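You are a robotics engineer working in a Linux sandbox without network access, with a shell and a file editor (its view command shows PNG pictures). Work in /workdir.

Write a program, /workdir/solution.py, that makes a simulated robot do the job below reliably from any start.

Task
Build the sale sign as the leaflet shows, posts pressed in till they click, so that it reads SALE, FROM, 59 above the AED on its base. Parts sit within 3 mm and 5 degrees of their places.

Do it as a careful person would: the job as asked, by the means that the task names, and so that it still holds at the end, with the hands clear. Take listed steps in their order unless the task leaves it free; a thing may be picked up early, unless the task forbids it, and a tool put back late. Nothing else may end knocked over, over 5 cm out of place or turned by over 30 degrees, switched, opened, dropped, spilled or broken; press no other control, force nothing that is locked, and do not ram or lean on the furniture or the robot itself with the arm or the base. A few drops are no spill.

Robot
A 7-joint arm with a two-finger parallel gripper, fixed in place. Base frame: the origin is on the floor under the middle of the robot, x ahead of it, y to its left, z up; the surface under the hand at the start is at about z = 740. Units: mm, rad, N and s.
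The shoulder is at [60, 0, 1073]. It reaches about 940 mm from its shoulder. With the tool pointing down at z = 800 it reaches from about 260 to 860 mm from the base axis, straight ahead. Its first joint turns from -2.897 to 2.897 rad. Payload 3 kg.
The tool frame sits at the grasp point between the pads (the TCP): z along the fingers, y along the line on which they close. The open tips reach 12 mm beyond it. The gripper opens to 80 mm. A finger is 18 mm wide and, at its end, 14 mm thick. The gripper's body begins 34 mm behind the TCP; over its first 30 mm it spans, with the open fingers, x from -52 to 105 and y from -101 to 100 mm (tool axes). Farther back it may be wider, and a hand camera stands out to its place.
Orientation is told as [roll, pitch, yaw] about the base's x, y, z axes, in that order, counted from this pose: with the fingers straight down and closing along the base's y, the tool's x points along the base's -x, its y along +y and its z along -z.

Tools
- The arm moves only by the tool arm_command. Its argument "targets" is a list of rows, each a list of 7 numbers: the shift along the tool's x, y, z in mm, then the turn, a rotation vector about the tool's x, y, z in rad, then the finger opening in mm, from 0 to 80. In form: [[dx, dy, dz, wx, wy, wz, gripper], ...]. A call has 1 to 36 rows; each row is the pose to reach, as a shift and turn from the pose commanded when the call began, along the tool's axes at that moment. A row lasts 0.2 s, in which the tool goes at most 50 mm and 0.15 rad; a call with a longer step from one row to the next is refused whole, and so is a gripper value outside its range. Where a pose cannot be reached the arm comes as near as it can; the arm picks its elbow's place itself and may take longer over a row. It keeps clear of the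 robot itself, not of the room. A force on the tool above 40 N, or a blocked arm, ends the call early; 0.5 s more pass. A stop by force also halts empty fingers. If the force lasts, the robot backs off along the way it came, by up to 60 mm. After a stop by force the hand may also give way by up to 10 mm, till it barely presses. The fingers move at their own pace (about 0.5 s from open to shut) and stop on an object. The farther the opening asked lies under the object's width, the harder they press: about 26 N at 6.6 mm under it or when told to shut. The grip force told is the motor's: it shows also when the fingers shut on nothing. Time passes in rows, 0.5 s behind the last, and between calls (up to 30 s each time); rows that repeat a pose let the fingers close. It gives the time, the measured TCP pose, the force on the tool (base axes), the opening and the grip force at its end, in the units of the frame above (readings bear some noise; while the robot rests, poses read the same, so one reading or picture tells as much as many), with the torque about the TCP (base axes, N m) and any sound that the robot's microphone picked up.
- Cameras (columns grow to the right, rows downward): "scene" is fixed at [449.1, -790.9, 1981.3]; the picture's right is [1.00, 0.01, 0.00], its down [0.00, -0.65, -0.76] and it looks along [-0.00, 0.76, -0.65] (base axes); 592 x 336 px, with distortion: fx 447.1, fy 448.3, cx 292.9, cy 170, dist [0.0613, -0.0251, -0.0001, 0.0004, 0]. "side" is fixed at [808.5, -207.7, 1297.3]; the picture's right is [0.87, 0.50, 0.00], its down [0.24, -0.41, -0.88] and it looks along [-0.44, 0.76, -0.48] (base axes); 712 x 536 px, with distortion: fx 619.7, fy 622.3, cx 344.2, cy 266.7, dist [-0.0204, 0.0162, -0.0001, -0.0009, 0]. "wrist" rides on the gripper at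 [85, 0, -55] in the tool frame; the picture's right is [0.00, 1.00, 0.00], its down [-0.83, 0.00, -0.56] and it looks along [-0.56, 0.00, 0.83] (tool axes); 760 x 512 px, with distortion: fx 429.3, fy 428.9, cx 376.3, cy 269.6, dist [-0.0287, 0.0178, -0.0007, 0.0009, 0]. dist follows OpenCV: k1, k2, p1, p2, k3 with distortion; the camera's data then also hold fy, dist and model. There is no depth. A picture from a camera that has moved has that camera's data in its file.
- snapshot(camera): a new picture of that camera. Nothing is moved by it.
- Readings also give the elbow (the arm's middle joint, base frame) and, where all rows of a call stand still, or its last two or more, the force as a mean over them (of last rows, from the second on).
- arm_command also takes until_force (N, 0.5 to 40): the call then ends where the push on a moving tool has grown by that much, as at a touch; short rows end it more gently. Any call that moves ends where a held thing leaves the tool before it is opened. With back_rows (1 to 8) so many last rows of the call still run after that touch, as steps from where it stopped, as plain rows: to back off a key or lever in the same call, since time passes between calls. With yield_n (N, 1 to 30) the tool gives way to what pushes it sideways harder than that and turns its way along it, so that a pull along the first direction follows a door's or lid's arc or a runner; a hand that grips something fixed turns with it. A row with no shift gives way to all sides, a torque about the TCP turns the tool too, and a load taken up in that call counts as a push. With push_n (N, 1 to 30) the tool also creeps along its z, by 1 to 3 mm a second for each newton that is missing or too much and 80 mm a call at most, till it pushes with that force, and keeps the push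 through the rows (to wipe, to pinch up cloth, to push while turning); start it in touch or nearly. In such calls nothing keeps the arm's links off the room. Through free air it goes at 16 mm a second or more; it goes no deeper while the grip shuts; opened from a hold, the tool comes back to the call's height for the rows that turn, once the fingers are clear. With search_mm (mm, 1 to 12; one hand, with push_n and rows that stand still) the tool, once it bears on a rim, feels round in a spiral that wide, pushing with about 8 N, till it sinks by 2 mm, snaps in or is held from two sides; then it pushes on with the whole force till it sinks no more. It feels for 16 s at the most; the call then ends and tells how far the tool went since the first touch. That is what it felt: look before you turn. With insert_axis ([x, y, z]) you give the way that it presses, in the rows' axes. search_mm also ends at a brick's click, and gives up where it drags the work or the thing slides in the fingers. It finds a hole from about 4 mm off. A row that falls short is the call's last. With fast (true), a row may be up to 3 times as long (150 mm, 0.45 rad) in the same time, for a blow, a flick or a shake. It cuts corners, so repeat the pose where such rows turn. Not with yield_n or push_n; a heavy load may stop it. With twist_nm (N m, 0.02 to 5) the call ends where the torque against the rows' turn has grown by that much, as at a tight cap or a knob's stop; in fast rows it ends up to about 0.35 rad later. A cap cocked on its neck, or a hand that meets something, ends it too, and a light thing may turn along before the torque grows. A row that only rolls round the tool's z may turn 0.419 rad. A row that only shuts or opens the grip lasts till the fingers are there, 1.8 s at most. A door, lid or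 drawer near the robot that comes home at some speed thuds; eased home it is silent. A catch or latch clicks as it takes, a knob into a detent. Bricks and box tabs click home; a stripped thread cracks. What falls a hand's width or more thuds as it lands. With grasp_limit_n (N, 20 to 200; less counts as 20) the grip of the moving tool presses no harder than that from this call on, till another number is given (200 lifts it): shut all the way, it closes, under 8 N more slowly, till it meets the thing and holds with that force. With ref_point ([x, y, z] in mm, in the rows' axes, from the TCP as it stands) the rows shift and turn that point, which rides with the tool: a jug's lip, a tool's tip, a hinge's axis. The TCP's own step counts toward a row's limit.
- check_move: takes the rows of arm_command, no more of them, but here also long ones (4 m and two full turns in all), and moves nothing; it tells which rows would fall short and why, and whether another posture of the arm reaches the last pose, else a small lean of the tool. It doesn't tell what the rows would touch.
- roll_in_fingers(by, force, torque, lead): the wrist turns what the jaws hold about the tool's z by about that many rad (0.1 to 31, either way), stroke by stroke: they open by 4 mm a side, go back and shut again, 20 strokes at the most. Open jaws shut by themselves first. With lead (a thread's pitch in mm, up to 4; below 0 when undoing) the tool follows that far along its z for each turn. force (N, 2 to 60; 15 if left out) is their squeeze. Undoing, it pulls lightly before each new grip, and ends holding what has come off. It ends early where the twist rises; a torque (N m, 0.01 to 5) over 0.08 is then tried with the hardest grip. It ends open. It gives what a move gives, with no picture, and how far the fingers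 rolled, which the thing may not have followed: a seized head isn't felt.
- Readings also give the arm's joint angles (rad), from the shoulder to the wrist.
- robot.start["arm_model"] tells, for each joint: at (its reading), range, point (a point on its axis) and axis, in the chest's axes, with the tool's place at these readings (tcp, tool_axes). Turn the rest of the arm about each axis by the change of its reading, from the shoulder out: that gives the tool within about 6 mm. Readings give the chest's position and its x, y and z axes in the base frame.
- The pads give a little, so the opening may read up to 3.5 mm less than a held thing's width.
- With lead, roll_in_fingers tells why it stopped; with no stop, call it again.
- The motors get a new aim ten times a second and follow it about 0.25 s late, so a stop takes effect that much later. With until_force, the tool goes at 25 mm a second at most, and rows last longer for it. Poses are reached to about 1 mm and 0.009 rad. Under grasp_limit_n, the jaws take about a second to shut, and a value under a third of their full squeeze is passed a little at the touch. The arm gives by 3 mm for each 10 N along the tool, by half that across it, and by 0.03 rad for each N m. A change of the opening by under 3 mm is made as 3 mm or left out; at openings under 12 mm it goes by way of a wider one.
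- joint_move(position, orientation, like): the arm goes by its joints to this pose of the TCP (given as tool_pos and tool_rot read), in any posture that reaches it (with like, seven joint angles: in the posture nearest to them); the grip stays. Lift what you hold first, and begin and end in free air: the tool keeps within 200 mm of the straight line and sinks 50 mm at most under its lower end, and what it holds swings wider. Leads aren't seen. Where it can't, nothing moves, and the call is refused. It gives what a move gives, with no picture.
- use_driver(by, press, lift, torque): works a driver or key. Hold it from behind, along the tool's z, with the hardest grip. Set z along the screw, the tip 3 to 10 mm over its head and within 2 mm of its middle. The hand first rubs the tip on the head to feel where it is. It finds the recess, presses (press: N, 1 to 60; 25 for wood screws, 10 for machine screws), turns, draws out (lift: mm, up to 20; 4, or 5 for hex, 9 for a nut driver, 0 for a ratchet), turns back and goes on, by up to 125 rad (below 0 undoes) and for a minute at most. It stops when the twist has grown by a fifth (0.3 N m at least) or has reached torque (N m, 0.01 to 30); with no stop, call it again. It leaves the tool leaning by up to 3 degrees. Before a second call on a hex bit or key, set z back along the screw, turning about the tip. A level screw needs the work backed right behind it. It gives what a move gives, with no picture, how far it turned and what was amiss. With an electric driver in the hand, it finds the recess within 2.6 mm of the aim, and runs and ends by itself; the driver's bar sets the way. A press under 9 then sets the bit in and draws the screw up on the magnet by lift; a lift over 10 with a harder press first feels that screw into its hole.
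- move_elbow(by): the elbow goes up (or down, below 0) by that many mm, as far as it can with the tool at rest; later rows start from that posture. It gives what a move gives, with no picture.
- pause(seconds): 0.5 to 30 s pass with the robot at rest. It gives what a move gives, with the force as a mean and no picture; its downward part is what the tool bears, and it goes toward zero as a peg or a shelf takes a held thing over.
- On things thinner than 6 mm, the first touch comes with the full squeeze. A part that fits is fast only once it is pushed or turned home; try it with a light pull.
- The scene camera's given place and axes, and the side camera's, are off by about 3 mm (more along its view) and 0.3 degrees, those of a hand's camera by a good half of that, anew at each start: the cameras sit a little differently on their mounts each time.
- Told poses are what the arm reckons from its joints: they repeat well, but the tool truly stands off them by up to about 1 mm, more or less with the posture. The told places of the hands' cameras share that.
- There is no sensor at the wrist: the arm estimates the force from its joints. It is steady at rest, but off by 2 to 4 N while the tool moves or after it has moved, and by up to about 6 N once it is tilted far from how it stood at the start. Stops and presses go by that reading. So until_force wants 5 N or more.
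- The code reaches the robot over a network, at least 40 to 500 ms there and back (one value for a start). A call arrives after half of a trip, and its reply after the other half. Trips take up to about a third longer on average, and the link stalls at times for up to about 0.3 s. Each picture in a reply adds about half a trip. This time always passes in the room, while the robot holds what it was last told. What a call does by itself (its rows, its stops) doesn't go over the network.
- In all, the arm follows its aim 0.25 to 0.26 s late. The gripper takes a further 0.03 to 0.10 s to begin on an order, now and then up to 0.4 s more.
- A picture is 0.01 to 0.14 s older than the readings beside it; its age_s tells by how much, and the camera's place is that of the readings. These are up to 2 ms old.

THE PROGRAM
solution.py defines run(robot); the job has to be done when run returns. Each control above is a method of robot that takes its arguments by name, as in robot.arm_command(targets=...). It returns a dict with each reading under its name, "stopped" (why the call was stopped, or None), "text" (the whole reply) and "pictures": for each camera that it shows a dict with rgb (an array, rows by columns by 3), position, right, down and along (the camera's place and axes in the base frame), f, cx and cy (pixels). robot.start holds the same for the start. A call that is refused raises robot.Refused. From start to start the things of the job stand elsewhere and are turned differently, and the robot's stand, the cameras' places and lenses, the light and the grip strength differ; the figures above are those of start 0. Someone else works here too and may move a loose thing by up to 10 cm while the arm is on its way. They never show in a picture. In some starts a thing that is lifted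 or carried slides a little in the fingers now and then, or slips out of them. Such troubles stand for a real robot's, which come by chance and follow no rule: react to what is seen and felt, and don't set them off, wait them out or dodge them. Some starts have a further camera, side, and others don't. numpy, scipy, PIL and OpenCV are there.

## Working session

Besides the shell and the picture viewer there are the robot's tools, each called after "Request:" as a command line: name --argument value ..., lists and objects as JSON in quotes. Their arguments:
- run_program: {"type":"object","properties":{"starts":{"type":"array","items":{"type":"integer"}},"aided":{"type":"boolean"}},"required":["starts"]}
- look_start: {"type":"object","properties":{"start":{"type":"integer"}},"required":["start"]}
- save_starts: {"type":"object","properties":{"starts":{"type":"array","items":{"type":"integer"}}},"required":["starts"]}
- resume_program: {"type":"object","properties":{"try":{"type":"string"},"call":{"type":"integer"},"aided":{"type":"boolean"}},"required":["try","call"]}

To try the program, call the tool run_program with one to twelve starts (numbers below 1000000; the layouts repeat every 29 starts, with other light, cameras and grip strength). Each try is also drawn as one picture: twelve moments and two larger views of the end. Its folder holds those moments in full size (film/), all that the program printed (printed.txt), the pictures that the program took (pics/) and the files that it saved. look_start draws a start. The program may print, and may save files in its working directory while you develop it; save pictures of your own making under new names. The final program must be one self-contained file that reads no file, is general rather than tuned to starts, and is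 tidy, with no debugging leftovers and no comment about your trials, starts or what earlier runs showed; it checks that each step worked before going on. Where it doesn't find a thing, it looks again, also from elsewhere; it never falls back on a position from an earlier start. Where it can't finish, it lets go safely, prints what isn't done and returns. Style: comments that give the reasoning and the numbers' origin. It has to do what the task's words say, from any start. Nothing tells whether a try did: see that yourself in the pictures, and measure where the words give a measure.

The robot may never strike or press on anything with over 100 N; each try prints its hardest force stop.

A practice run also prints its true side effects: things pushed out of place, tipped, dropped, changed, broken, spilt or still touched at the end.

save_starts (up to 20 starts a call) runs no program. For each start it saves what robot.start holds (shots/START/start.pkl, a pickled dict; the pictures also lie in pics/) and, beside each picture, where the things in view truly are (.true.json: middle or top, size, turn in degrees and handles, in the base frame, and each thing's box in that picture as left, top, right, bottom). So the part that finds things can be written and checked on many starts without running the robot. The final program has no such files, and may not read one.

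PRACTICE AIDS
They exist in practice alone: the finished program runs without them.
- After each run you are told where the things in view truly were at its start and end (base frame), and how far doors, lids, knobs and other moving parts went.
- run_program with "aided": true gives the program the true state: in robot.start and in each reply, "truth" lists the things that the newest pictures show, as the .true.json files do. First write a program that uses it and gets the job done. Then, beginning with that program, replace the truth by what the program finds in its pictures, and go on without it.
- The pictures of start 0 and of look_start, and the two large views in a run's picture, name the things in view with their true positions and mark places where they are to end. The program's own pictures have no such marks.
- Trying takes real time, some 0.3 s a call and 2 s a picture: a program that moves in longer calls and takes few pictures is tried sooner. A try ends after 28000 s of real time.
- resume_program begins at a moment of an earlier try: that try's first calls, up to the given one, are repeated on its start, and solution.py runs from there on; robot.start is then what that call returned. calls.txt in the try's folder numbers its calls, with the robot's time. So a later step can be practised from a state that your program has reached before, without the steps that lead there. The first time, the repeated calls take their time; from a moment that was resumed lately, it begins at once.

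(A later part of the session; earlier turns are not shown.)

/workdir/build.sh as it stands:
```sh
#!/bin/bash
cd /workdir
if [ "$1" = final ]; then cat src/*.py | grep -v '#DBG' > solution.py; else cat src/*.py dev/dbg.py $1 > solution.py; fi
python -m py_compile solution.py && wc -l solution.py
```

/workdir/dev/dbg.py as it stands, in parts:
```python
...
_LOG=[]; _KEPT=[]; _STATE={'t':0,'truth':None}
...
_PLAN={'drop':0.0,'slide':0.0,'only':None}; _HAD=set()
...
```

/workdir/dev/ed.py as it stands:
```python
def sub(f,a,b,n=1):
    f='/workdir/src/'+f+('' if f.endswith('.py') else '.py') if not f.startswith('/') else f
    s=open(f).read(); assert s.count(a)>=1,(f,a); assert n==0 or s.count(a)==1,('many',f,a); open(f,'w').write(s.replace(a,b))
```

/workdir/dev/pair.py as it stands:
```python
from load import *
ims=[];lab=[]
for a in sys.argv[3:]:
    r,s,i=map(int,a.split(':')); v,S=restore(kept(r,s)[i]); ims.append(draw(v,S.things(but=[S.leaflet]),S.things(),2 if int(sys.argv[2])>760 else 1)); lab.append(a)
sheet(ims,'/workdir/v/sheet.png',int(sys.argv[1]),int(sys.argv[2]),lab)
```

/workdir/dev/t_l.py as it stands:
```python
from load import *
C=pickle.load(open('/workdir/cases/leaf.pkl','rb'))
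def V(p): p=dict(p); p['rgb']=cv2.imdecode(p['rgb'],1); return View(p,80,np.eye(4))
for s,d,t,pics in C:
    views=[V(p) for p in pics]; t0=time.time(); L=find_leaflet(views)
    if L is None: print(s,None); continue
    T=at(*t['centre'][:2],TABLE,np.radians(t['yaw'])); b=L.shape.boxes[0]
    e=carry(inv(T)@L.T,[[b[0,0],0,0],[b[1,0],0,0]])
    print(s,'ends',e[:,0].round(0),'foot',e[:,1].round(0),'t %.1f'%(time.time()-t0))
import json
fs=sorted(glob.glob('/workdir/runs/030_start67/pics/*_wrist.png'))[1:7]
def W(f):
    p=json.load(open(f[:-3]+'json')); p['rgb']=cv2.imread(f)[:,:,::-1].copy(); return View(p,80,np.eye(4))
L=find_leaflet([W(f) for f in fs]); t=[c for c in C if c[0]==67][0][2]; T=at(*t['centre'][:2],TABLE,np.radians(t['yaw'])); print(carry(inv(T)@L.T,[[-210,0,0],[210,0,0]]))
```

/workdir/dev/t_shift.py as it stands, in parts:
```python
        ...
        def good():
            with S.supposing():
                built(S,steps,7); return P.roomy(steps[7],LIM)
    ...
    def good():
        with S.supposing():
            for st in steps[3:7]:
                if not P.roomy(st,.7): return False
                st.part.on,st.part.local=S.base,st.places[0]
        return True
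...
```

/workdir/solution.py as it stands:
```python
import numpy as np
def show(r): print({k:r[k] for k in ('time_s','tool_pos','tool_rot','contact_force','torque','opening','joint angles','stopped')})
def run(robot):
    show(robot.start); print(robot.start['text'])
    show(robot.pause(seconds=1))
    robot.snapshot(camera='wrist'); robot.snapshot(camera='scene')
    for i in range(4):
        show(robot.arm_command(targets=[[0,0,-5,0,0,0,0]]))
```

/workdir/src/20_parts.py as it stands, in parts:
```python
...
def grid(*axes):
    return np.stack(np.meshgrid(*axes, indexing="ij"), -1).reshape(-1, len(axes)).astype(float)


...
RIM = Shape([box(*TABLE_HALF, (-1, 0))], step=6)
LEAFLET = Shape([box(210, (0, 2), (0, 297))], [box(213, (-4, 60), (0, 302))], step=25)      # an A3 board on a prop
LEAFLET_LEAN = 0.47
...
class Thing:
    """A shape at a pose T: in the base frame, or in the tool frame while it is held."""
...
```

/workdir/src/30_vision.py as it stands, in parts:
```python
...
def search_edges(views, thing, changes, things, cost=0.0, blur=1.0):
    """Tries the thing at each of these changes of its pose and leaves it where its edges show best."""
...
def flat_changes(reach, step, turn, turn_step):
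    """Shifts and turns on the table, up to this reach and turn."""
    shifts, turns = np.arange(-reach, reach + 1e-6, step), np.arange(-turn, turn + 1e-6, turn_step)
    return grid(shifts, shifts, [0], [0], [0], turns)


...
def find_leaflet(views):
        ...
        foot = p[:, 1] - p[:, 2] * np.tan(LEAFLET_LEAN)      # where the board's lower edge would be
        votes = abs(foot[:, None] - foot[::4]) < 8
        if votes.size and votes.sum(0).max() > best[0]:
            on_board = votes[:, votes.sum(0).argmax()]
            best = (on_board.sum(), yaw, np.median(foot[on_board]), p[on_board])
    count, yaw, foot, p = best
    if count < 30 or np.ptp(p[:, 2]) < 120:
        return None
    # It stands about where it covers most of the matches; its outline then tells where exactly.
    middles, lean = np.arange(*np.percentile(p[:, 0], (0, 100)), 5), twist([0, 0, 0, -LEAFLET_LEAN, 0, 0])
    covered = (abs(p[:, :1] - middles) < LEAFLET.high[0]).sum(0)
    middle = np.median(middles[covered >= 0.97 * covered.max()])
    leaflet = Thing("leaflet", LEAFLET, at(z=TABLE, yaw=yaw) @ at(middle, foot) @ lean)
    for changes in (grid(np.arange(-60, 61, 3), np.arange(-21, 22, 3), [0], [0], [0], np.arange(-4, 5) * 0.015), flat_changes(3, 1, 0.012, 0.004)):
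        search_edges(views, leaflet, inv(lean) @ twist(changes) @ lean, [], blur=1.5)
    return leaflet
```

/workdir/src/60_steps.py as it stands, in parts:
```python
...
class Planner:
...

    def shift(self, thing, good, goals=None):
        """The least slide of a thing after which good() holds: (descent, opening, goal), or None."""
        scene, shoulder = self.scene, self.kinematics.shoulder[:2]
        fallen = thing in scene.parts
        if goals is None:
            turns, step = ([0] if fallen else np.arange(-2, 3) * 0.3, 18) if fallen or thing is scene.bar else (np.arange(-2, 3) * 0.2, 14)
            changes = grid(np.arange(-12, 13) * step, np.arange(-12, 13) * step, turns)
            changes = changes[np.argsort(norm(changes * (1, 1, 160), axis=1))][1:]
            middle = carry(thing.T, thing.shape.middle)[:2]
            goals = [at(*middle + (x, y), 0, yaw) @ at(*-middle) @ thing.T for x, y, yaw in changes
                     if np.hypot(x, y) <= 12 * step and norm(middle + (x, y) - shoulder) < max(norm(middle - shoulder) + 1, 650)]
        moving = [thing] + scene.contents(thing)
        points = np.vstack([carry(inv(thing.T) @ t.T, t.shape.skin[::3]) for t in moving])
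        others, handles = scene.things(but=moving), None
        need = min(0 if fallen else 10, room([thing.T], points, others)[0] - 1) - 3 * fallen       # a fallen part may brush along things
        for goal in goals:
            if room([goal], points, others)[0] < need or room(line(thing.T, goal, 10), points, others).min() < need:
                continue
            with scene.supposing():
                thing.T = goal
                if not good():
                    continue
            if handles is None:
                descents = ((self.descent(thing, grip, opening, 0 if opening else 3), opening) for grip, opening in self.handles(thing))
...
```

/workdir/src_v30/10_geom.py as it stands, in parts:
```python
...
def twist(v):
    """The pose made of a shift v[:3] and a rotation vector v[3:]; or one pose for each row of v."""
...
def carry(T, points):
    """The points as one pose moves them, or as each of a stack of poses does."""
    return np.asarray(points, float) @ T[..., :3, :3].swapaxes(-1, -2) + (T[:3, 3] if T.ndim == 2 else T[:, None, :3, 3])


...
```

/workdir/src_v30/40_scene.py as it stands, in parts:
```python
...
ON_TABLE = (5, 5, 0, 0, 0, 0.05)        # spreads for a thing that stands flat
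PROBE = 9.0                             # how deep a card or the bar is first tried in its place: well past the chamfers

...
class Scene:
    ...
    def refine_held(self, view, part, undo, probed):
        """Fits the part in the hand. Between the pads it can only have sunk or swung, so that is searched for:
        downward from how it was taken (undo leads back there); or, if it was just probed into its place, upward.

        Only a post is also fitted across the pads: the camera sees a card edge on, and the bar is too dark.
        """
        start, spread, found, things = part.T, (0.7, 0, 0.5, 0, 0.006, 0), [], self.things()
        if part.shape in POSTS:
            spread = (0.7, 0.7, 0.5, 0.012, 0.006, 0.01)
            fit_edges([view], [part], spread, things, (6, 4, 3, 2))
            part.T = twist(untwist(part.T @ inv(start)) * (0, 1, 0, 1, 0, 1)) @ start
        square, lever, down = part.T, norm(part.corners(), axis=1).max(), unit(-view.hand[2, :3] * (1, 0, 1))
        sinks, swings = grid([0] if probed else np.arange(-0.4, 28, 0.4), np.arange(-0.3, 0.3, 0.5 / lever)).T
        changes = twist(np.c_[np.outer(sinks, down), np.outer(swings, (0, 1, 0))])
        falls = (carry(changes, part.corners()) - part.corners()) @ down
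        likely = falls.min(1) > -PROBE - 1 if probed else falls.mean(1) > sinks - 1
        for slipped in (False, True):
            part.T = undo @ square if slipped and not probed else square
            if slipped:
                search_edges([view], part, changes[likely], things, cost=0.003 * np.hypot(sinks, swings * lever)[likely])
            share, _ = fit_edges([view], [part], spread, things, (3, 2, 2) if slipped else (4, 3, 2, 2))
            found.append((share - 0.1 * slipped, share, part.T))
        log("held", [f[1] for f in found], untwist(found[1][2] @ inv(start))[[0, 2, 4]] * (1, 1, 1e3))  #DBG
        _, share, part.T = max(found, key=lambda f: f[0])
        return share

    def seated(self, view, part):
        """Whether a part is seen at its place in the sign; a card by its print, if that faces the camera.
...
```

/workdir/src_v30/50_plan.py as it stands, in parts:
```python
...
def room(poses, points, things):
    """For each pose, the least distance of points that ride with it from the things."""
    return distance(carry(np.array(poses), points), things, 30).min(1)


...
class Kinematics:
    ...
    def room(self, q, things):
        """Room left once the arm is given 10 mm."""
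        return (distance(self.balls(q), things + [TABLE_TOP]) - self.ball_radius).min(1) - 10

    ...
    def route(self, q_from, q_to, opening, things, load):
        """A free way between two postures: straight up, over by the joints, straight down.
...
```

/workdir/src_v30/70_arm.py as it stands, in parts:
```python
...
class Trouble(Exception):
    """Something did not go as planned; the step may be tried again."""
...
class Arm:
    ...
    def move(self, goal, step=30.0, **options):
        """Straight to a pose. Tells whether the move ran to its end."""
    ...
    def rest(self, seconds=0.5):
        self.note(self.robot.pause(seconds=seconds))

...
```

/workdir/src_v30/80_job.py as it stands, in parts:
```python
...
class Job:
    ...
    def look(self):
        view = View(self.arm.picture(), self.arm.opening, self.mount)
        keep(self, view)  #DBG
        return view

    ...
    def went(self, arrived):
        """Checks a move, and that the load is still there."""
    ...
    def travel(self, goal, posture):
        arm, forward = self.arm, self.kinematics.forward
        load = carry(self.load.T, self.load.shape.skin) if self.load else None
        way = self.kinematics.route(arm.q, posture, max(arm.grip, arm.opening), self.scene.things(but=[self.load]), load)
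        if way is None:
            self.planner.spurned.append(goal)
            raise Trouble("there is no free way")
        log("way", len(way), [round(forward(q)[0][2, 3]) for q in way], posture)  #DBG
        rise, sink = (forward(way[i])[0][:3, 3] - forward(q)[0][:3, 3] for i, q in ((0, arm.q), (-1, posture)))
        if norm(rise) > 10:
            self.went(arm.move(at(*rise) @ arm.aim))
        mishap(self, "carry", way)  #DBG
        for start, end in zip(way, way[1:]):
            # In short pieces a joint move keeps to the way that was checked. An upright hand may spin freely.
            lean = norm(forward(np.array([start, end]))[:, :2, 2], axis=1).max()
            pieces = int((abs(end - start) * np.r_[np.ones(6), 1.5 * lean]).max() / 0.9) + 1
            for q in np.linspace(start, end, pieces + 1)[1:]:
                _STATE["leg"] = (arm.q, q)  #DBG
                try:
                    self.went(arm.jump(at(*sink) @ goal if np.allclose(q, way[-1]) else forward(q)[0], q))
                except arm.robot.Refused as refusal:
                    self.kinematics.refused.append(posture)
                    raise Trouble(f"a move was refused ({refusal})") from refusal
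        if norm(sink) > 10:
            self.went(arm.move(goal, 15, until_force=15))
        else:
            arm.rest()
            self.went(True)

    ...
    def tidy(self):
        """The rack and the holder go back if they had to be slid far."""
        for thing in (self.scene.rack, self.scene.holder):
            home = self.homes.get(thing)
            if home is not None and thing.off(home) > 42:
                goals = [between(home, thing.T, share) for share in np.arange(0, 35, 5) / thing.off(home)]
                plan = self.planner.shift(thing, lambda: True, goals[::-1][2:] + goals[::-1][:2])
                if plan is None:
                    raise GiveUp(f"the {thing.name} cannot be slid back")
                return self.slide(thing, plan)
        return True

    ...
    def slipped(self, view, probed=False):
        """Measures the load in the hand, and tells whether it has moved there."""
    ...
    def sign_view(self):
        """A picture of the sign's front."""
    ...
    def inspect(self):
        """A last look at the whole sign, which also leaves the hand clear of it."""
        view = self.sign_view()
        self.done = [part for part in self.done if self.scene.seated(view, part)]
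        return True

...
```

View /workdir/v/sheet.png

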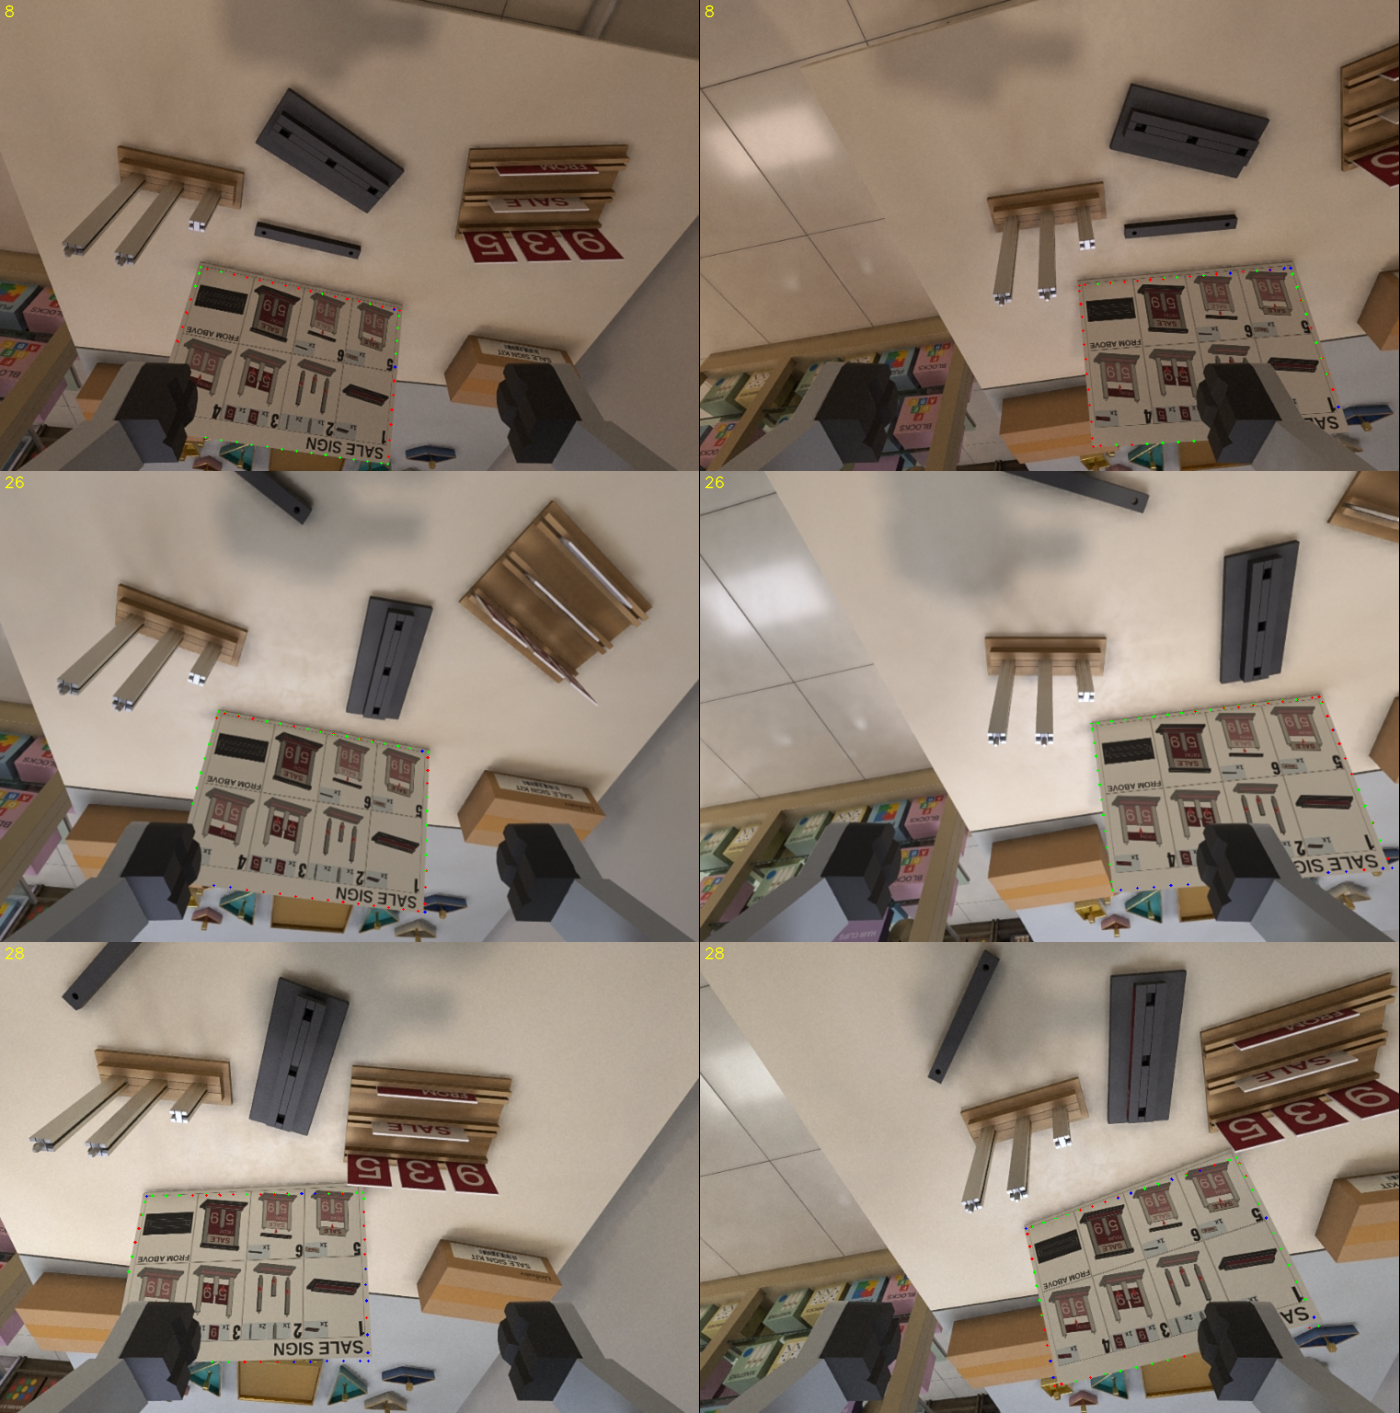

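```bash
cd /workdir/dev; cat > e.py <<'EOF'
from ed import sub
sub('30_vision','''    # It stands about where it covers most of the matches; its outline then tells where exactly.
    middles, lean = np.arange(*np.percentile(p[:, 0], (0, 100)), 5), twist([0, 0, 0, -LEAFLET_LEAN, 0, 0])
    covered = (abs(p[:, :1] - middles) < LEAFLET.high[0]).sum(0)
    middle = np.median(middles[covered >= 0.97 * covered.max()])
    leaflet = Thing("leaflet", LEAFLET, at(z=TABLE, yaw=yaw) @ at(middle, foot) @ lean)
    for changes in (grid(np.arange(-60, 61, 3), np.arange(-21, 22, 3), [0], [0], [0], np.arange(-4, 5) * 0.015), flat_changes(3, 1, 0.012, 0.004)):
        search_edges(views, leaflet, inv(lean) @ twist(changes) @ lean, [], blur=1.5)
    return leaflet
''','''    # Sideways it stands about where it covers most of the matches; its outline then tells where exactly.
    middles = np.linspace(p[:, 0].min(), p[:, 0].max(), 200)
    covered = (abs(p[:, :1] - middles) < LEAFLET.high[0]).sum(0)
    middle = np.median(middles[covered >= 0.97 * covered.max()])
    leaflet = Thing("leaflet", LEAFLET, at(z=TABLE, yaw=yaw) @ twist([middle, foot, 0, -LEAFLET_LEAN, 0, 0]))
    search_edges(views, leaflet, grid(np.arange(-50, 51), [0], [0], [0], [0], [0]), [], blur=2.5)
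    return leaflet
''')
sub('20_parts','[box(213, (-4, 60), (0, 302))]','[box(216, (-4, 60), (0, 302))]')
sub('80_job','''        load = carry(self.load.T, self.load.shape.skin) if self.load else None
        way = self.kinematics.route(arm.q, posture, max(arm.grip, arm.opening), self.scene.things(but=[self.load]), load)
        if way is None:
''','''        loads = [None]
        if self.load:       # if possible it goes so high that it clears things even if it sinks in the fingers
            points = carry(self.load.T, self.load.shape.skin)
            loads = [np.vstack([points, points - SINKING * arm.T[2, :3]]), points]
        things = self.scene.things(but=[self.load])
        way = next(filter(None, (self.kinematics.route(arm.q, posture, max(arm.grip, arm.opening), things, load) for load in loads)), None)
        if way is None:
''')
sub('80_job','''        if norm(sink) > 10:
            self.went(arm.move(goal, 15, until_force=15))
''','''        if norm(sink) > 10:
            if self.load and self.slipped(self.look()):
                raise Trouble(f"the {self.load.name} has shifted in the fingers")
            self.went(arm.move(goal, 15, until_force=15))
''')
sub('40_scene','''PROBE = 9.0 ''','''SINKING = 28.0                          # how far a part may sink between the pads and still be held
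PROBE = 9.0 ''')
sub('40_scene','np.arange(-0.4, 28, 0.4)','np.arange(-0.4, SINKING, 0.4)')
sub('60_steps','''    def shift(self, thing, good, goals=None):
        """The least slide of a thing after which good() holds: (descent, opening, goal), or None."""
''','''    def shift(self, thing, good, goals=None, been=()):
        """The least slide of a thing after which good() holds: (descent, opening, goal), or None.

        It keeps 10 mm off other things, or as much as it has now, or had where it has been before.
        """
''')
sub('60_steps','''        need = min(0 if fallen else 10, room([thing.T], points, others)[0] - 1) - 3 * fallen       # a fallen part may brush along things
''','''        need = min(0 if fallen else 10, room([thing.T, *been], points, others).min() - 1) - 3 * fallen      # it may brush along things
''')
sub('80_job','goals[::-1][2:] + goals[::-1][:2])','goals[::-1][2:] + goals[::-1][:2], [home])')
sub('80_job','''        """A last look at the whole sign, which also leaves the hand clear of it."""
        view = self.sign_view()
        self.done = [part for part in self.done if self.scene.seated(view, part)]
''','''        """A last look at the sign, which also leaves the hand clear of it. The posts have clicked, and carry all the rest."""
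        view = self.sign_view()
        self.done = [part for part in self.done if part.shape in POSTS or self.scene.seated(view, part)]
''')
EOF
python e.py; python t_l.py | cut -c1-50 | paste - - 
```

```text
0 ends [-214.  206.] foot [-92. -97.] t 0.7	4 ends [-211.  209.] foot [-100.  -87.] t 0.8
1 ends [-207.  213.] foot [-102.  -97.] t 0.8	10 ends [-215.  205.] foot [-98. -95.] t 0.6
11 ends [-212.  208.] foot [-99. -98.] t 0.7	12 ends [-212.  208.] foot [-85. -80.] t 0.7
2 ends [-212.  208.] foot [-89. -97.] t 0.6	3 ends [-207.  213.] foot [-89. -89.] t 0.6
5 ends [-209.  211.] foot [-83. -89.] t 0.6	6 ends [-214.  206.] foot [-91. -86.] t 0.6
7 ends [-213.  207.] foot [-94. -90.] t 0.7	8 ends [-203.  217.] foot [-84. -82.] t 0.6
9 ends [-213.  207.] foot [-98. -94.] t 0.7	13 ends [-215.  205.] foot [-92. -93.] t 0.6
14 ends [-215.  205.] foot [-91. -94.] t 0.6	15 ends [-208.  212.] foot [-89. -87.] t 0.8
16 ends [-215.  205.] foot [-107. -104.] t 0.6	17 ends [-212.  208.] foot [-96. -88.] t 0.6
18 ends [-204.  216.] foot [-83. -92.] t 0.5	20 ends [-212.  208.] foot [-86. -83.] t 0.7
21 ends [-214.  206.] foot [ -92. -102.] t 0.7	22 ends [-210.  210.] foot [-96. -99.] t 0.5
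23 ends [-210.  210.] foot [-98. -96.] t 0.7	24 ends [-213.  207.] foot [-88. -92.] t 0.6
25 ends [-206.  214.] foot [-93. -90.] t 0.8	26 ends [-209.  211.] foot [-100.  -95.] t 0.6
27 ends [-212.  208.] foot [-99. -96.] t 0.7	28 ends [-211.  209.] foot [-90. -91.] t 0.8
19 ends [-213.  207.] foot [-95. -97.] t 0.6	64 ends [-213.  207.] foot [-83. -79.] t 0.6
67 ends [-206.  214.] foot [-92. -89.] t 0.7	73 ends [-209.  211.] foot [-97. -96.] t 0.7
[[-202.07  -97.81    0.  ]	 [ 217.76  -85.68    0.  ]]
```

```bash
cd /workdir; for f in runs/02[6-9]_*/log.txt runs/031_*/log.txt; do awk -v f=$f '/ plan /{p=$4; if(n>1) print f,q,n,s; n=0; s=""; q=p} / load /{ if($NF>5.5){n++; s=s" "$4"/"$NF}} END{if(n>1) print f,q,n,s}' $f; done | cut -c6-160; grep -c " plan table" runs/02[6-9]_*/log.txt | awk -F: '{s+=$2} END{print s" table transfers"}'
```

```text
026_start20/log.txt base 2  1.00/7.46 1.00/7.27
027_start5/log.txt base 2  0.61/20.02 0.68/17.40
028_start42/log.txt base 4  0.62/8.96 0.71/10.12 0.55/8.99 0.72/8.55
028_start42/log.txt base 3  0.61/6.82 0.54/9.21 0.73/17.73
028_start43/log.txt base 2  0.78/8.21 0.68/8.96
028_start43/log.txt base 2  0.65/8.90 0.67/8.60
028_start45/log.txt base 3  0.90/8.83 0.95/9.78 0.88/9.85
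028_start46/log.txt base 2  0.81/22.16 0.53/20.33
028_start48/log.txt base 2  0.88/8.29 0.96/8.70
028_start49/log.txt base 2  0.72/9.92 0.81/9.96
028_start49/log.txt base 5  0.60/17.65 0.73/20.41 0.67/21.63 0.68/21.05 0.51/5.68
028_start51/log.txt base 5  0.65/12.02 0.81/15.61 0.72/16.97 0.63/17.15 0.57/13.37
031_start73/log.txt base 2  0.45/22.91 0.73/9.83
9 table transfers
```

```bash
cd /workdir; cat > /tmp/p.py <<'EOF'
_PLAN.update(slide=1.0)
_mis=mishap; _sl=Job.slipped
def mishap(job,when,way=None):
    n=len(_LOG); _mis(job,when,way)
    if any('FORCED SLIDE' in l for l in _LOG[n:]): _STATE['blind']=True
def _slipped(self,view,probed=False):
    if _STATE.pop('blind',False): return False
    return _sl(self,view,probed)
Job.slipped=_slipped
EOF
./build.sh /tmp/p.py
```

```text
2339 solution.py
```

Request:
run_program --starts '[6,15,9,18]' --aided true

```text
start 6: the program ran to its end; ended at 582 s after 340 calls; force stops 0; side effects: none; picture: runs/033_start6/film.png
truly, at the start (base frame, mm): sign base middle [369.0, 413.0, 757.0], turned -108.0 degrees; number nine card middle [111.0, 781.0, 798.0], turned -16.0 degrees; number five card middle [274.0, 735.0, 798.0], turned -16.0 degrees; red word strip middle [168.0, 635.0, 768.0], turned -16.0 degrees; white word strip middle [185.0, 692.0, 773.0], turned -16.0 degrees; black top bar middle [523.0, 216.0, 748.0], turned 64.0 degrees; long post middle [641.0, 492.0, 862.0], turned -32.0 degrees; short post middle [590.0, 524.0, 809.0], turned -32.0 degrees; long post middle [691.0, 461.0, 862.0], turned -32.0 degrees
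truly, at the end (base frame, mm): sign base middle [369.0, 413.0, 757.0], turned -108.0 degrees; number nine card middle [358.0, 374.0, 824.0], turned -108.0 degrees; number five card middle [381.0, 452.0, 824.0], turned -108.0 degrees; red word strip middle [369.0, 413.0, 894.0], turned -108.0 degrees; white word strip middle [370.0, 412.0, 939.0], turned -108.0 degrees; black top bar middle [370.0, 413.0, 974.0], turned -108.0 degrees; long post middle [394.0, 491.0, 868.0], turned 72.0 degrees; short post middle [369.0, 413.0, 814.0], turned 72.0 degrees; long post middle [345.0, 335.0, 868.0], turned 72.0 degrees; number three card middle [193.0, 757.0, 798.0], turned -16.0 degrees; card rack middle [176.0, 697.0, 751.0], turned -16.0 degrees
Trying again: the first long post has shifted in the fingers.
Trying again: the short post slipped out of the fingers.
Trying again: the second long post has shifted in the fingers.
Trying again: the 5 has shifted in the fingers.
Trying again: the 9 has shifted in the fingers.
Trying again: the FROM has shifted in the fingers.
Trying again: the SALE has shifted in the fingers.
Trying again: the top bar has shifted in the fingers.
The sign is built.

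start 15: the program ran to its end; ended at 738 s after 374 calls; force stops 0; side effects: none; picture: runs/033_start15/film.png
truly, at the start (base frame, mm): sign base middle [529.0, 409.0, 757.0], turned -99.0 degrees; number nine card middle [235.0, 632.0, 798.0], turned -28.0 degrees; number five card middle [384.0, 551.0, 798.0], turned -28.0 degrees; red word strip middle [259.0, 476.0, 768.0], turned -28.0 degrees; white word strip middle [287.0, 529.0, 773.0], turned -28.0 degrees; black top bar middle [549.0, 176.0, 748.0], turned 18.0 degrees; long post middle [752.0, 300.0, 862.0], turned -26.0 degrees; short post middle [698.0, 326.0, 809.0], turned -26.0 degrees; long post middle [806.0, 274.0, 862.0], turned -26.0 degrees
truly, at the end (base frame, mm): sign base middle [529.0, 409.0, 757.0], turned -99.0 degrees; number nine card middle [523.0, 369.0, 824.0], turned -99.0 degrees; number five card middle [536.0, 450.0, 824.0], turned -99.0 degrees; red word strip middle [529.0, 409.0, 894.0], turned -99.0 degrees; white word strip middle [530.0, 409.0, 939.0], turned -99.0 degrees; black top bar middle [530.0, 409.0, 974.0], turned -99.0 degrees; long post middle [517.0, 328.0, 868.0], turned 82.0 degrees; short post middle [529.0, 409.0, 814.0], turned -99.0 degrees; long post middle [542.0, 489.0, 868.0], turned 81.0 degrees; number three card middle [309.0, 591.0, 798.0], turned -28.0 degrees; card rack middle [280.0, 536.0, 751.0], turned -28.0 degrees
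Trying again: the first long post has shifted in the fingers.
Trying again: the short post has shifted in the fingers.
Trying again: the second long post has shifted in the fingers.
Trying again: the 5 has shifted in the fingers.
Trying again: the 9 has shifted in the fingers.
Trying again: the SALE has shifted in the fingers.
Trying again: the top bar slipped out of the fingers.
The sign is built.

start 9: the program ran to its end; ended at 918 s after 603 calls; force stops 0; side effects: none; picture: runs/033_start9/film.png
truly, at the start (base frame, mm): sign base middle [416.0, 340.0, 757.0], turned -54.0 degrees; number nine card middle [313.0, 830.0, 798.0], turned -38.0 degrees; number five card middle [447.0, 726.0, 798.0], turned -38.0 degrees; red word strip middle [312.0, 673.0, 768.0], turned -38.0 degrees; white word strip middle [348.0, 720.0, 773.0], turned -38.0 degrees; black top bar middle [530.0, 486.0, 748.0], turned -66.0 degrees; long post middle [663.0, 291.0, 862.0], turned -35.0 degrees; short post middle [614.0, 326.0, 809.0], turned -35.0 degrees; long post middle [711.0, 256.0, 862.0], turned -35.0 degrees; post holder middle [663.0, 291.0, 754.0], turned -35.0 degrees; sale sign leaflet middle [721.0, 567.0, 873.0], turned -43.0 degrees; card rack middle [342.0, 728.0, 751.0], turned -38.0 degrees; number three card middle [380.0, 778.0, 798.0], turned -38.0 degrees
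truly, at the end (base frame, mm): sign base middle [410.0, 340.0, 757.0], turned -55.0 degrees; number nine card middle [433.0, 306.0, 824.0], turned -55.0 degrees; number five card middle [386.0, 374.0, 824.0], turned -55.0 degrees; red word strip middle [409.0, 341.0, 894.0], turned -56.0 degrees; white word strip middle [410.0, 341.0, 939.0], turned -55.0 degrees; black top bar middle [410.0, 341.0, 974.0], turned 125.0 degrees; long post middle [363.0, 408.0, 868.0], turned 125.0 degrees; short post middle [410.0, 340.0, 814.0], turned 124.0 degrees; long post middle [456.0, 273.0, 868.0], turned -55.0 degrees
Trying again: the first long post has shifted in the fingers.
Trying again: the short post has shifted in the fingers.
Trying again: the second long post has shifted in the fingers.
Trying again: the 5 has shifted in the fingers.
Trying again: the 9 has shifted in the fingers.
Trying again: the FROM has shifted in the fingers.
Trying again: the top bar has shifted in the fingers.
The sign is built.

start 18: the program ran to its end; ended at 878 s after 619 calls; force stops 0; side effects: none; picture: runs/033_start18/film.png
truly, at the start (base frame, mm): sign base middle [714.0, -7.0, 757.0], turned -55.0 degrees; number nine card middle [711.0, 403.0, 798.0], turned -87.0 degrees; number five card middle [719.0, 233.0, 798.0], turned -87.0 degrees; red word strip middle [590.0, 302.0, 768.0], turned -87.0 degrees; white word strip middle [650.0, 305.0, 773.0], turned -87.0 degrees; black top bar middle [520.0, -224.0, 748.0], turned -134.0 degrees; long post middle [804.0, -268.0, 862.0], turned -86.0 degrees; short post middle [799.0, -208.0, 809.0], turned -86.0 degrees; long post middle [808.0, -328.0, 862.0], turned -86.0 degrees; card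 rack middle [652.0, 315.0, 751.0], turned -87.0 degrees; number three card middle [715.0, 318.0, 798.0], turned -87.0 degrees
truly, at the end (base frame, mm): sign base middle [714.0, -7.0, 757.0], turned -55.0 degrees; number nine card middle [738.0, -40.0, 824.0], turned -55.0 degrees; number five card middle [691.0, 26.0, 824.0], turned -55.0 degrees; red word strip middle [714.0, -7.0, 894.0], turned -55.0 degrees; white word strip middle [715.0, -7.0, 939.0], turned -55.0 degrees; black top bar middle [714.0, -7.0, 974.0], turned -55.0 degrees; long post middle [667.0, 60.0, 868.0], turned 125.0 degrees; short post middle [714.0, -7.0, 814.0], turned 125.0 degrees; long post middle [761.0, -74.0, 868.0], turned 125.0 degrees; post holder middle [804.0, -268.0, 754.0], turned -86.0 degrees
Trying again: the first long post has shifted in the fingers.
Trying again: the short post has shifted in the fingers.
Trying again: the second long post has shifted in the fingers.
Trying again: the 5 has shifted in the fingers.
Trying again: the 9 has shifted in the fingers.
Trying again: the FROM has shifted in the fingers.
Trying again: the SALE has shifted in the fingers.
Trying again: the top bar has shifted in the fingers.
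The sign is built.
```

```bash
cd /workdir; for s in 9 18 15 6; do echo "-- $s"; awk '/ == /{if(p) print p,n; p=$4" "$5; n=0} / down /{n++} END{print p,n}' runs/033_start$s/log.txt | tr '\n' ';'; echo; done; awk '/== FROM/,/== SALE/' runs/033_start9/log.txt | grep -v " way \| held " | cut -c1-130 | head -70
```

```text
-- 9
first long 76;short post 1;second long 1;5  1;9  1;FROM  1;SALE  1;top bar 1;
-- 18
first long 1;short post 1;second long 76;5  1;9  1;FROM  1;SALE  1;top bar 1;
-- 15
first long 1;short post 1;second long 1;5  1;9  1;FROM  1;SALE  6;top bar 1;
-- 6
first long 1;short post 1;second long 1;5  1;9  1;FROM  1;SALE  1;top bar 1;
  740 #66 == FROM
  740 #66 plan base 0.90 [-15.0 0.00 33.0] [0.00 0.00 -1.00] [0.00 0.00 134.0] [0.00 0.00 -1.00]
  746 #67 check card rack 0.91 [-0.66 -0.03 0.00 0.00 0.00 -3.37]
  746 #67 check FROM 0.97 [0.22 -0.86 -0.06 -13.7 0.02 1.76]
  753 #68 grasp off [-0.46 -0.77 0.33 7.41 0.21 1.28] 2.80
  756 #68 FORCED SLIDE 8.07 -28.23
  762 #70 load 0.74 [0.31 -0.00 5.08 0.00 12.0 0.00] 6.21
  762 #70 TROUBLE the FROM has shifted in the fingers
  763 #71 load 0.85 [0.10 -0.00 -0.09 0.00 2.24 0.00] 0.29
  768 #72 load 0.75 [0.10 -0.00 -0.13 0.00 1.86 0.00] 0.30
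  768 #72 check base 0.73 [0.28 -0.71 0.00 0.00 0.00 1.73]
  768 #72 off [-1.03 1.48 8.30 -1.05 6.19 2.35]
  770 #73 check base 0.73 [-0.78 0.22 0.00 0.00 0.00 0.01]
  770 #73 off [0.74 -0.99 3.01 -4.19 -1.86 -6.89]
  771 #74 check base 0.71 [0.60 0.03 0.00 0.00 0.00 -0.23]
  771 #74 off [-0.64 0.48 1.68 4.69 -4.55 2.73]
  773 #75 check base 0.69 [0.06 0.59 0.00 0.00 0.00 6.58]
  773 #75 off [0.15 -0.38 -0.35 -1.21 6.66 -3.88]
  774 #76 load 0.57 [0.00 -0.00 0.05 0.00 0.60 0.00] 0.10
  779 #76 down [0.00 0.00] False 27.71 28.00
  786 #77 check base 0.70 [-0.19 -0.22 0.00 0.00 0.00 -10.1]
  786 #77 seated FROM (0.91 0)
  786 #77 == SALE
```

```bash
cd /workdir; for s in 9; do awk '/== first/,/== short/' runs/033_start$s/log.txt | grep -v " way " | awk '/ down /{n++; if(n>3 && n%10) next} {print}' | cut -c1-140; done; awk '/== second/,/== 5/' runs/033_start18/log.txt | grep -v " way " | awk '/ down /{n++; if(n>3 && n%20) next} {print}' | cut -c1-140
```

```text
   59 #10 == first long post
   59 #10 plan base 0.17 [0.00 0.00 179.0] [0.00 0.00 -1.00] [-82.0 0.00 34.0] [0.00 0.00 -1.00]
   67 #11 check post holder 0.88 [-0.52 0.08 0.00 0.00 0.00 -0.27]
   67 #11 check first long post 0.69 [-0.06 -0.07 0.48 0.72 3.18 -2.91]
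   72 #12 grasp off [-0.25 -1.06 0.27 -0.98 -2.99 3.44] 15.90
   75 #12 FORCED SLIDE 8.04 -8.43
   85 #14 held (0.51 0.57) [-0.04 8.13 10.9]
   85 #14 load 0.51 [0.08 0.03 -0.40 4.41 4.70 4.25] 1.31
   88 #15 held (0.45 0.52) [-0.06 8.11 8.67]
   88 #15 load 0.45 [0.05 0.04 -0.39 4.31 4.40 3.09] 1.21
   88 #15 check base 0.86 [0.35 -0.08 0.00 0.00 0.00 0.22]
   88 #15 off [0.43 -1.91 8.56 -6.90 2.22 -6.66]
   90 #16 check base 0.83 [0.10 0.26 0.00 0.00 0.00 -0.97]
   90 #16 off [0.24 0.49 3.08 1.23 -0.43 2.96]
   92 #16 down [0.00 0.00] True 10.51 0.00
   94 #16   !! (heard: snap)
   96 #16   !! (heard: pop)
   99 #16 down [-0.75 -1.30] True 10.45 0.00
  101 #16   !! (heard: snap)
  103 #16   !! (heard: pop)
  106 #16 down [-1.50 0.00] True 10.39 0.00
  108 #16   !! (heard: snap)
  110 #16   !! (heard: pop)
  140 #16   !! (heard: snap)
  142 #16   !! (heard: pop)
  147 #16   !! (heard: snap)
  149 #16   !! (heard: pop)
  152 #16 down [0.00 2.60] True 9.93 0.00
  161 #16   !! (heard: snap)
  162 #16   !! (heard: pop)
  168 #16   !! (heard: snap)
  169 #16   !! (heard: pop)
  175 #16   !! (heard: snap)
  176 #16   !! (heard: pop)
  182 #16   !! (heard: snap)
  183 #16   !! (heard: pop)
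  189 #16   !! (heard: snap)
  190 #16   !! (heard: pop)
  221 #16 down [-0.75 -3.90] True 9.16 0.00
  223 #16   !! (heard: snap)
  225 #16   !! (heard: pop)
  230 #16   !! (heard: snap)
  232 #16   !! (heard: pop)
  274 #16 down [3.00 -2.60] True 28.49 0.00
  305 #17 held (0.51 0.58) [-0.82 6.64 -29.2]
  305 #17 load 0.51 [-1.52 0.05 0.10 0.60 -11.6 3.34] 3.64
  308 #18 held (0.38 0.47) [-0.78 6.52 -32.7]
  308 #18 load 0.38 [-1.55 0.03 0.07 0.62 -8.76 4.37] 3.16
  308 #18 check base 0.78 [-3.41 -3.94 0.00 0.00 0.00 -35.2]
  308 #18 off [0.62 -2.12 8.15 -0.90 -10.3 35.5]
  310 #19 check base 0.78 [-0.11 -0.02 0.00 0.00 0.00 -0.87]
  310 #19 off [0.60 0.90 3.43 2.05 -0.95 -0.47]
  311 #20 check base 0.79 [0.44 0.10 0.00 0.00 0.00 -0.40]
  311 #20 off [0.61 0.58 5.40 6.15 -3.96 1.22]
  320 #20 down [-1.50 0.00] True 25.61 0.00
  364 #20   !! (heard: snap)
  366 #20   !! (heard: pop)
  369 #20 down [0.00 -2.60] True 8.56 0.00
  372 #20   !! (heard: snap)
  373 #20   !! (heard: pop)
  399 #20   !! (heard: snap)
  401 #20   !! (heard: pop)
  417 #20 down [-3.75 1.30] True 25.26 0.00
  457 #20 down [-4.50 0.00] True 25.21 0.00
  479 #21 held (0.43 0.77) [-0.65 6.47 -5.08]
  479 #21 load 0.77 [-0.65 0.04 6.47 -1.63 -5.08 3.55] 6.72
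  479 #21 TROUBLE the first long post has shifted in the fingers
  480 #22 held (0.72 0.73) [0.13 -0.09 -1.16]
  480 #22 load 0.72 [-0.18 0.04 0.10 -1.36 0.48 2.54] 0.35
  484 #23 held (0.69 0.73) [0.15 -0.10 -1.27]
  484 #23 load 0.69 [-0.18 0.08 0.10 -1.09 0.61 1.17] 0.31
  484 #23 check post holder 0.90 [0.10 -0.43 0.00 0.00 0.00 -0.55]
  484 #23 off [0.27 1.56 8.61 0.59 -4.24 -3.51]
  485 #24 check post holder 0.90 [-0.01 0.22 0.00 0.00 0.00 -0.55]
  485 #24 off [-0.40 0.52 2.34 5.46 3.59 5.29]
  491 #24 plan base 0.17 [0.00 0.00 179.0] [0.00 0.00 -1.00] [-82.0 0.00 34.0] [0.00 0.00 -1.00]
  496 #25 check post holder 0.88 [-0.26 0.21 0.00 0.00 0.00 0.65]
  496 #25 check first long post 0.70 [-0.16 0.63 0.11 0.40 -1.00 10.4]
  501 #26 grasp off [-0.96 -1.11 0.37 3.22 0.89 -0.39] 15.90
  503 #27 held (0.74 0.72) [0.05 -0.26 -4.53]
  503 #27 load 0.74 [-0.11 0.10 -0.13 3.51 -2.32 -2.20] 0.79
  510 #28 held (0.64 0.64) [-0.17 -0.09 -1.47]
  510 #28 load 0.64 [-0.34 0.07 0.03 1.73 -0.38 -0.36] 0.48
  513 #29 held (0.63 0.63) [-0.36 0.05 0.41]
  513 #29 load 0.63 [-0.36 0.06 0.05 1.94 0.39 1.23] 0.43
  513 #29 check base 0.88 [-1.02 -1.45 0.00 0.00 0.00 16.1]
  513 #29 off [0.13 -3.51 8.46 -0.53 -0.88 -18.4]
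  515 #30 check base 0.83 [-0.33 0.04 0.00 0.00 0.00 0.58]
  515 #30 off [0.21 0.00 2.65 -0.53 -0.75 -1.61]
  520 #30   !! (heard: snap)
  520 #30 press 20 1
  522 #30 == short post
  132 #24 == second long post
  132 #24 plan base 3.40 [0.00 0.00 179.0] [0.30 0.00 -0.96] [82.0 0.00 34.0] [-0.17 0.24 -0.96]
  142 #25 check post holder 0.90 [-0.97 0.61 0.00 0.00 0.00 -2.22]
  142 #25 check second long post 0.78 [0.07 0.03 0.29 -0.35 -0.19 3.30]
  146 #26 grasp off [-0.31 0.69 0.11 -3.34 -2.04 -2.82] 15.90
  149 #26 FORCED SLIDE 7.84 37.53
  159 #28 held (0.51 0.62) [0.61 3.20 -27.2]
  159 #28 load 0.62 [0.61 0.11 3.20 -1.69 -27.2 3.02] 6.30
  159 #28 TROUBLE the second long post has shifted in the fingers
  160 #29 held (0.67 0.67) [0.09 -0.05 -0.38]
  160 #29 load 0.67 [-0.10 0.10 0.07 -1.89 0.80 2.40] 0.58
  163 #30 held (0.65 0.65) [0.12 -0.06 -0.43]
  163 #30 load 0.65 [-0.08 0.10 0.06 -1.65 0.72 3.23] 0.58
  163 #30 check base 0.76 [0.59 -0.25 0.00 0.00 0.00 0.45]
  163 #30 off [0.99 1.48 8.29 6.07 -0.91 0.41]
  164 #31 check base 0.83 [0.09 -0.12 0.00 0.00 0.00 -0.50]
  164 #31 off [0.98 -0.28 2.78 -2.05 -2.94 0.93]
  166 #32 check base 0.74 [0.45 0.04 0.00 0.00 0.00 0.41]
  166 #32 off [-0.43 -0.67 1.73 -4.37 5.88 0.76]
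  166 #33 check base 0.68 [-0.66 0.09 0.00 0.00 0.00 -0.15]
  166 #33 off [-1.12 -0.42 -0.20 -3.05 0.97 -7.79]
  170 #34 down [0.00 0.00] True 5.81 0.00
  176 #34 down [-0.75 -1.30] True 5.88 0.00
  181 #34 down [-1.50 0.00] True 6.03 0.00
  281 #34 down [-0.75 -3.90] True 6.29 0.00
  392 #35 held (0.65 0.74) [0.32 1.17 -0.51]
  392 #35 load 0.65 [-0.18 0.18 0.13 7.59 3.22 -1.48] 1.30
  395 #36 held (0.64 0.70) [0.38 1.15 -0.63]
  395 #36 load 0.64 [-0.16 0.16 0.11 7.67 3.36 0.07] 1.29
  395 #36 check base 0.72 [0.22 -0.21 0.00 0.00 0.00 -0.40]
  395 #36 off [0.05 -0.25 8.30 -6.00 1.26 2.25]
  396 #37 check base 0.80 [0.16 -0.00 0.00 0.00 0.00 0.36]
  396 #37 off [0.68 -1.19 2.63 -5.36 1.01 2.35]
  397 #38 check base 0.79 [0.31 0.19 0.00 0.00 0.00 0.10]
  397 #38 off [-0.80 0.95 1.79 3.18 3.54 -6.60]
  398 #39 check base 0.73 [-0.25 -0.10 0.00 0.00 0.00 0.30]
  398 #39 off [-0.93 0.24 0.79 1.33 3.52 1.47]
  413 #40 down [-1.50 0.00] True 7.29 0.00
  528 #40 down [-3.75 1.30] True 8.17 0.00
  594 #40   !! (heard: snap)
  596 #40   !! (heard: pop)
  621 #41 held (0.42 0.62) [1.19 4.72 5.73]
  621 #41 load 0.62 [1.19 0.20 4.72 8.42 5.73 -4.85] 5.30
  621 #41 TROUBLE the second long post has shifted in the fingers
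  622 #42 held (0.64 0.56) [0.12 -0.15 -4.46]
  622 #42 load 0.64 [-0.25 0.24 0.17 7.99 1.50 -5.71] 1.53
  625 #43 held (0.64 0.63) [0.05 -0.05 -0.13]
  625 #43 load 0.64 [-0.30 0.26 0.21 7.80 1.95 -6.00] 1.50
  625 #43 check post holder 0.89 [0.39 -0.01 0.00 0.00 0.00 -1.50]
  625 #43 off [-1.27 -2.43 7.29 -10.0 7.07 8.36]
  627 #44 check post holder 0.80 [-0.03 -0.23 0.00 0.00 0.00 3.73]
  627 #44 off [1.07 0.29 3.68 2.57 -6.13 -4.17]
  628 #45 check post holder 0.89 [-0.00 0.13 0.00 0.00 0.00 -0.81]
  628 #45 off [-0.15 -0.50 1.81 -2.97 0.64 -3.40]
  632 #45 plan base 3.37 [0.00 0.00 179.0] [0.30 0.00 -0.96] [82.0 0.00 34.0] [-0.17 0.24 -0.96]
  637 #46 check post holder 0.91 [-0.26 0.13 0.00 0.00 0.00 -2.54]
  637 #46 check second long post 0.82 [0.19 -0.36 -0.20 0.23 0.19 -4.85]
  641 #47 grasp off [-0.52 1.32 -0.07 -2.00 -4.08 -7.43] 15.90
  643 #48 held (0.77 0.77) [0.04 -0.06 -1.54]
  643 #48 load 0.77 [0.01 0.15 -0.04 -4.89 -1.43 -0.53] 1.02
  651 #49 held (0.76 0.70) [1.63 3.83 -12.0]
  651 #49 load 0.76 [0.18 0.10 -0.08 -2.13 -0.41 3.02] 0.66
  654 #50 held (0.73 0.65) [1.66 3.54 -12.0]
  654 #50 load 0.73 [0.33 0.11 -0.12 -2.00 -1.21 2.75] 0.63
  654 #50 check base 0.91 [-0.02 0.34 0.00 0.00 0.00 2.75]
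  654 #50 off [0.45 2.43 7.60 3.61 -1.20 -4.96]
  655 #51 check base 0.93 [0.13 0.01 0.00 0.00 0.00 0.23]
  655 #51 off [0.13 0.83 3.16 3.25 -0.80 3.78]
  656 #52 check base 0.94 [-0.30 -0.03 0.00 0.00 0.00 -0.56]
  656 #52 off [0.42 -0.96 2.41 -5.32 -2.34 -4.43]
  657 #53 check base 0.85 [0.39 0.02 0.00 0.00 0.00 0.58]
  657 #53 off [0.25 0.33 0.00 3.17 -0.15 3.74]
  662 #53   !! (heard: snap)
  662 #53 press 20 1
  664 #53 == 5
```

```bash
cd /workdir/dev; python pair.py 2 900 33:9:14 33:9:28 33:18:29 33:18:49
```

```text
(no output)
```

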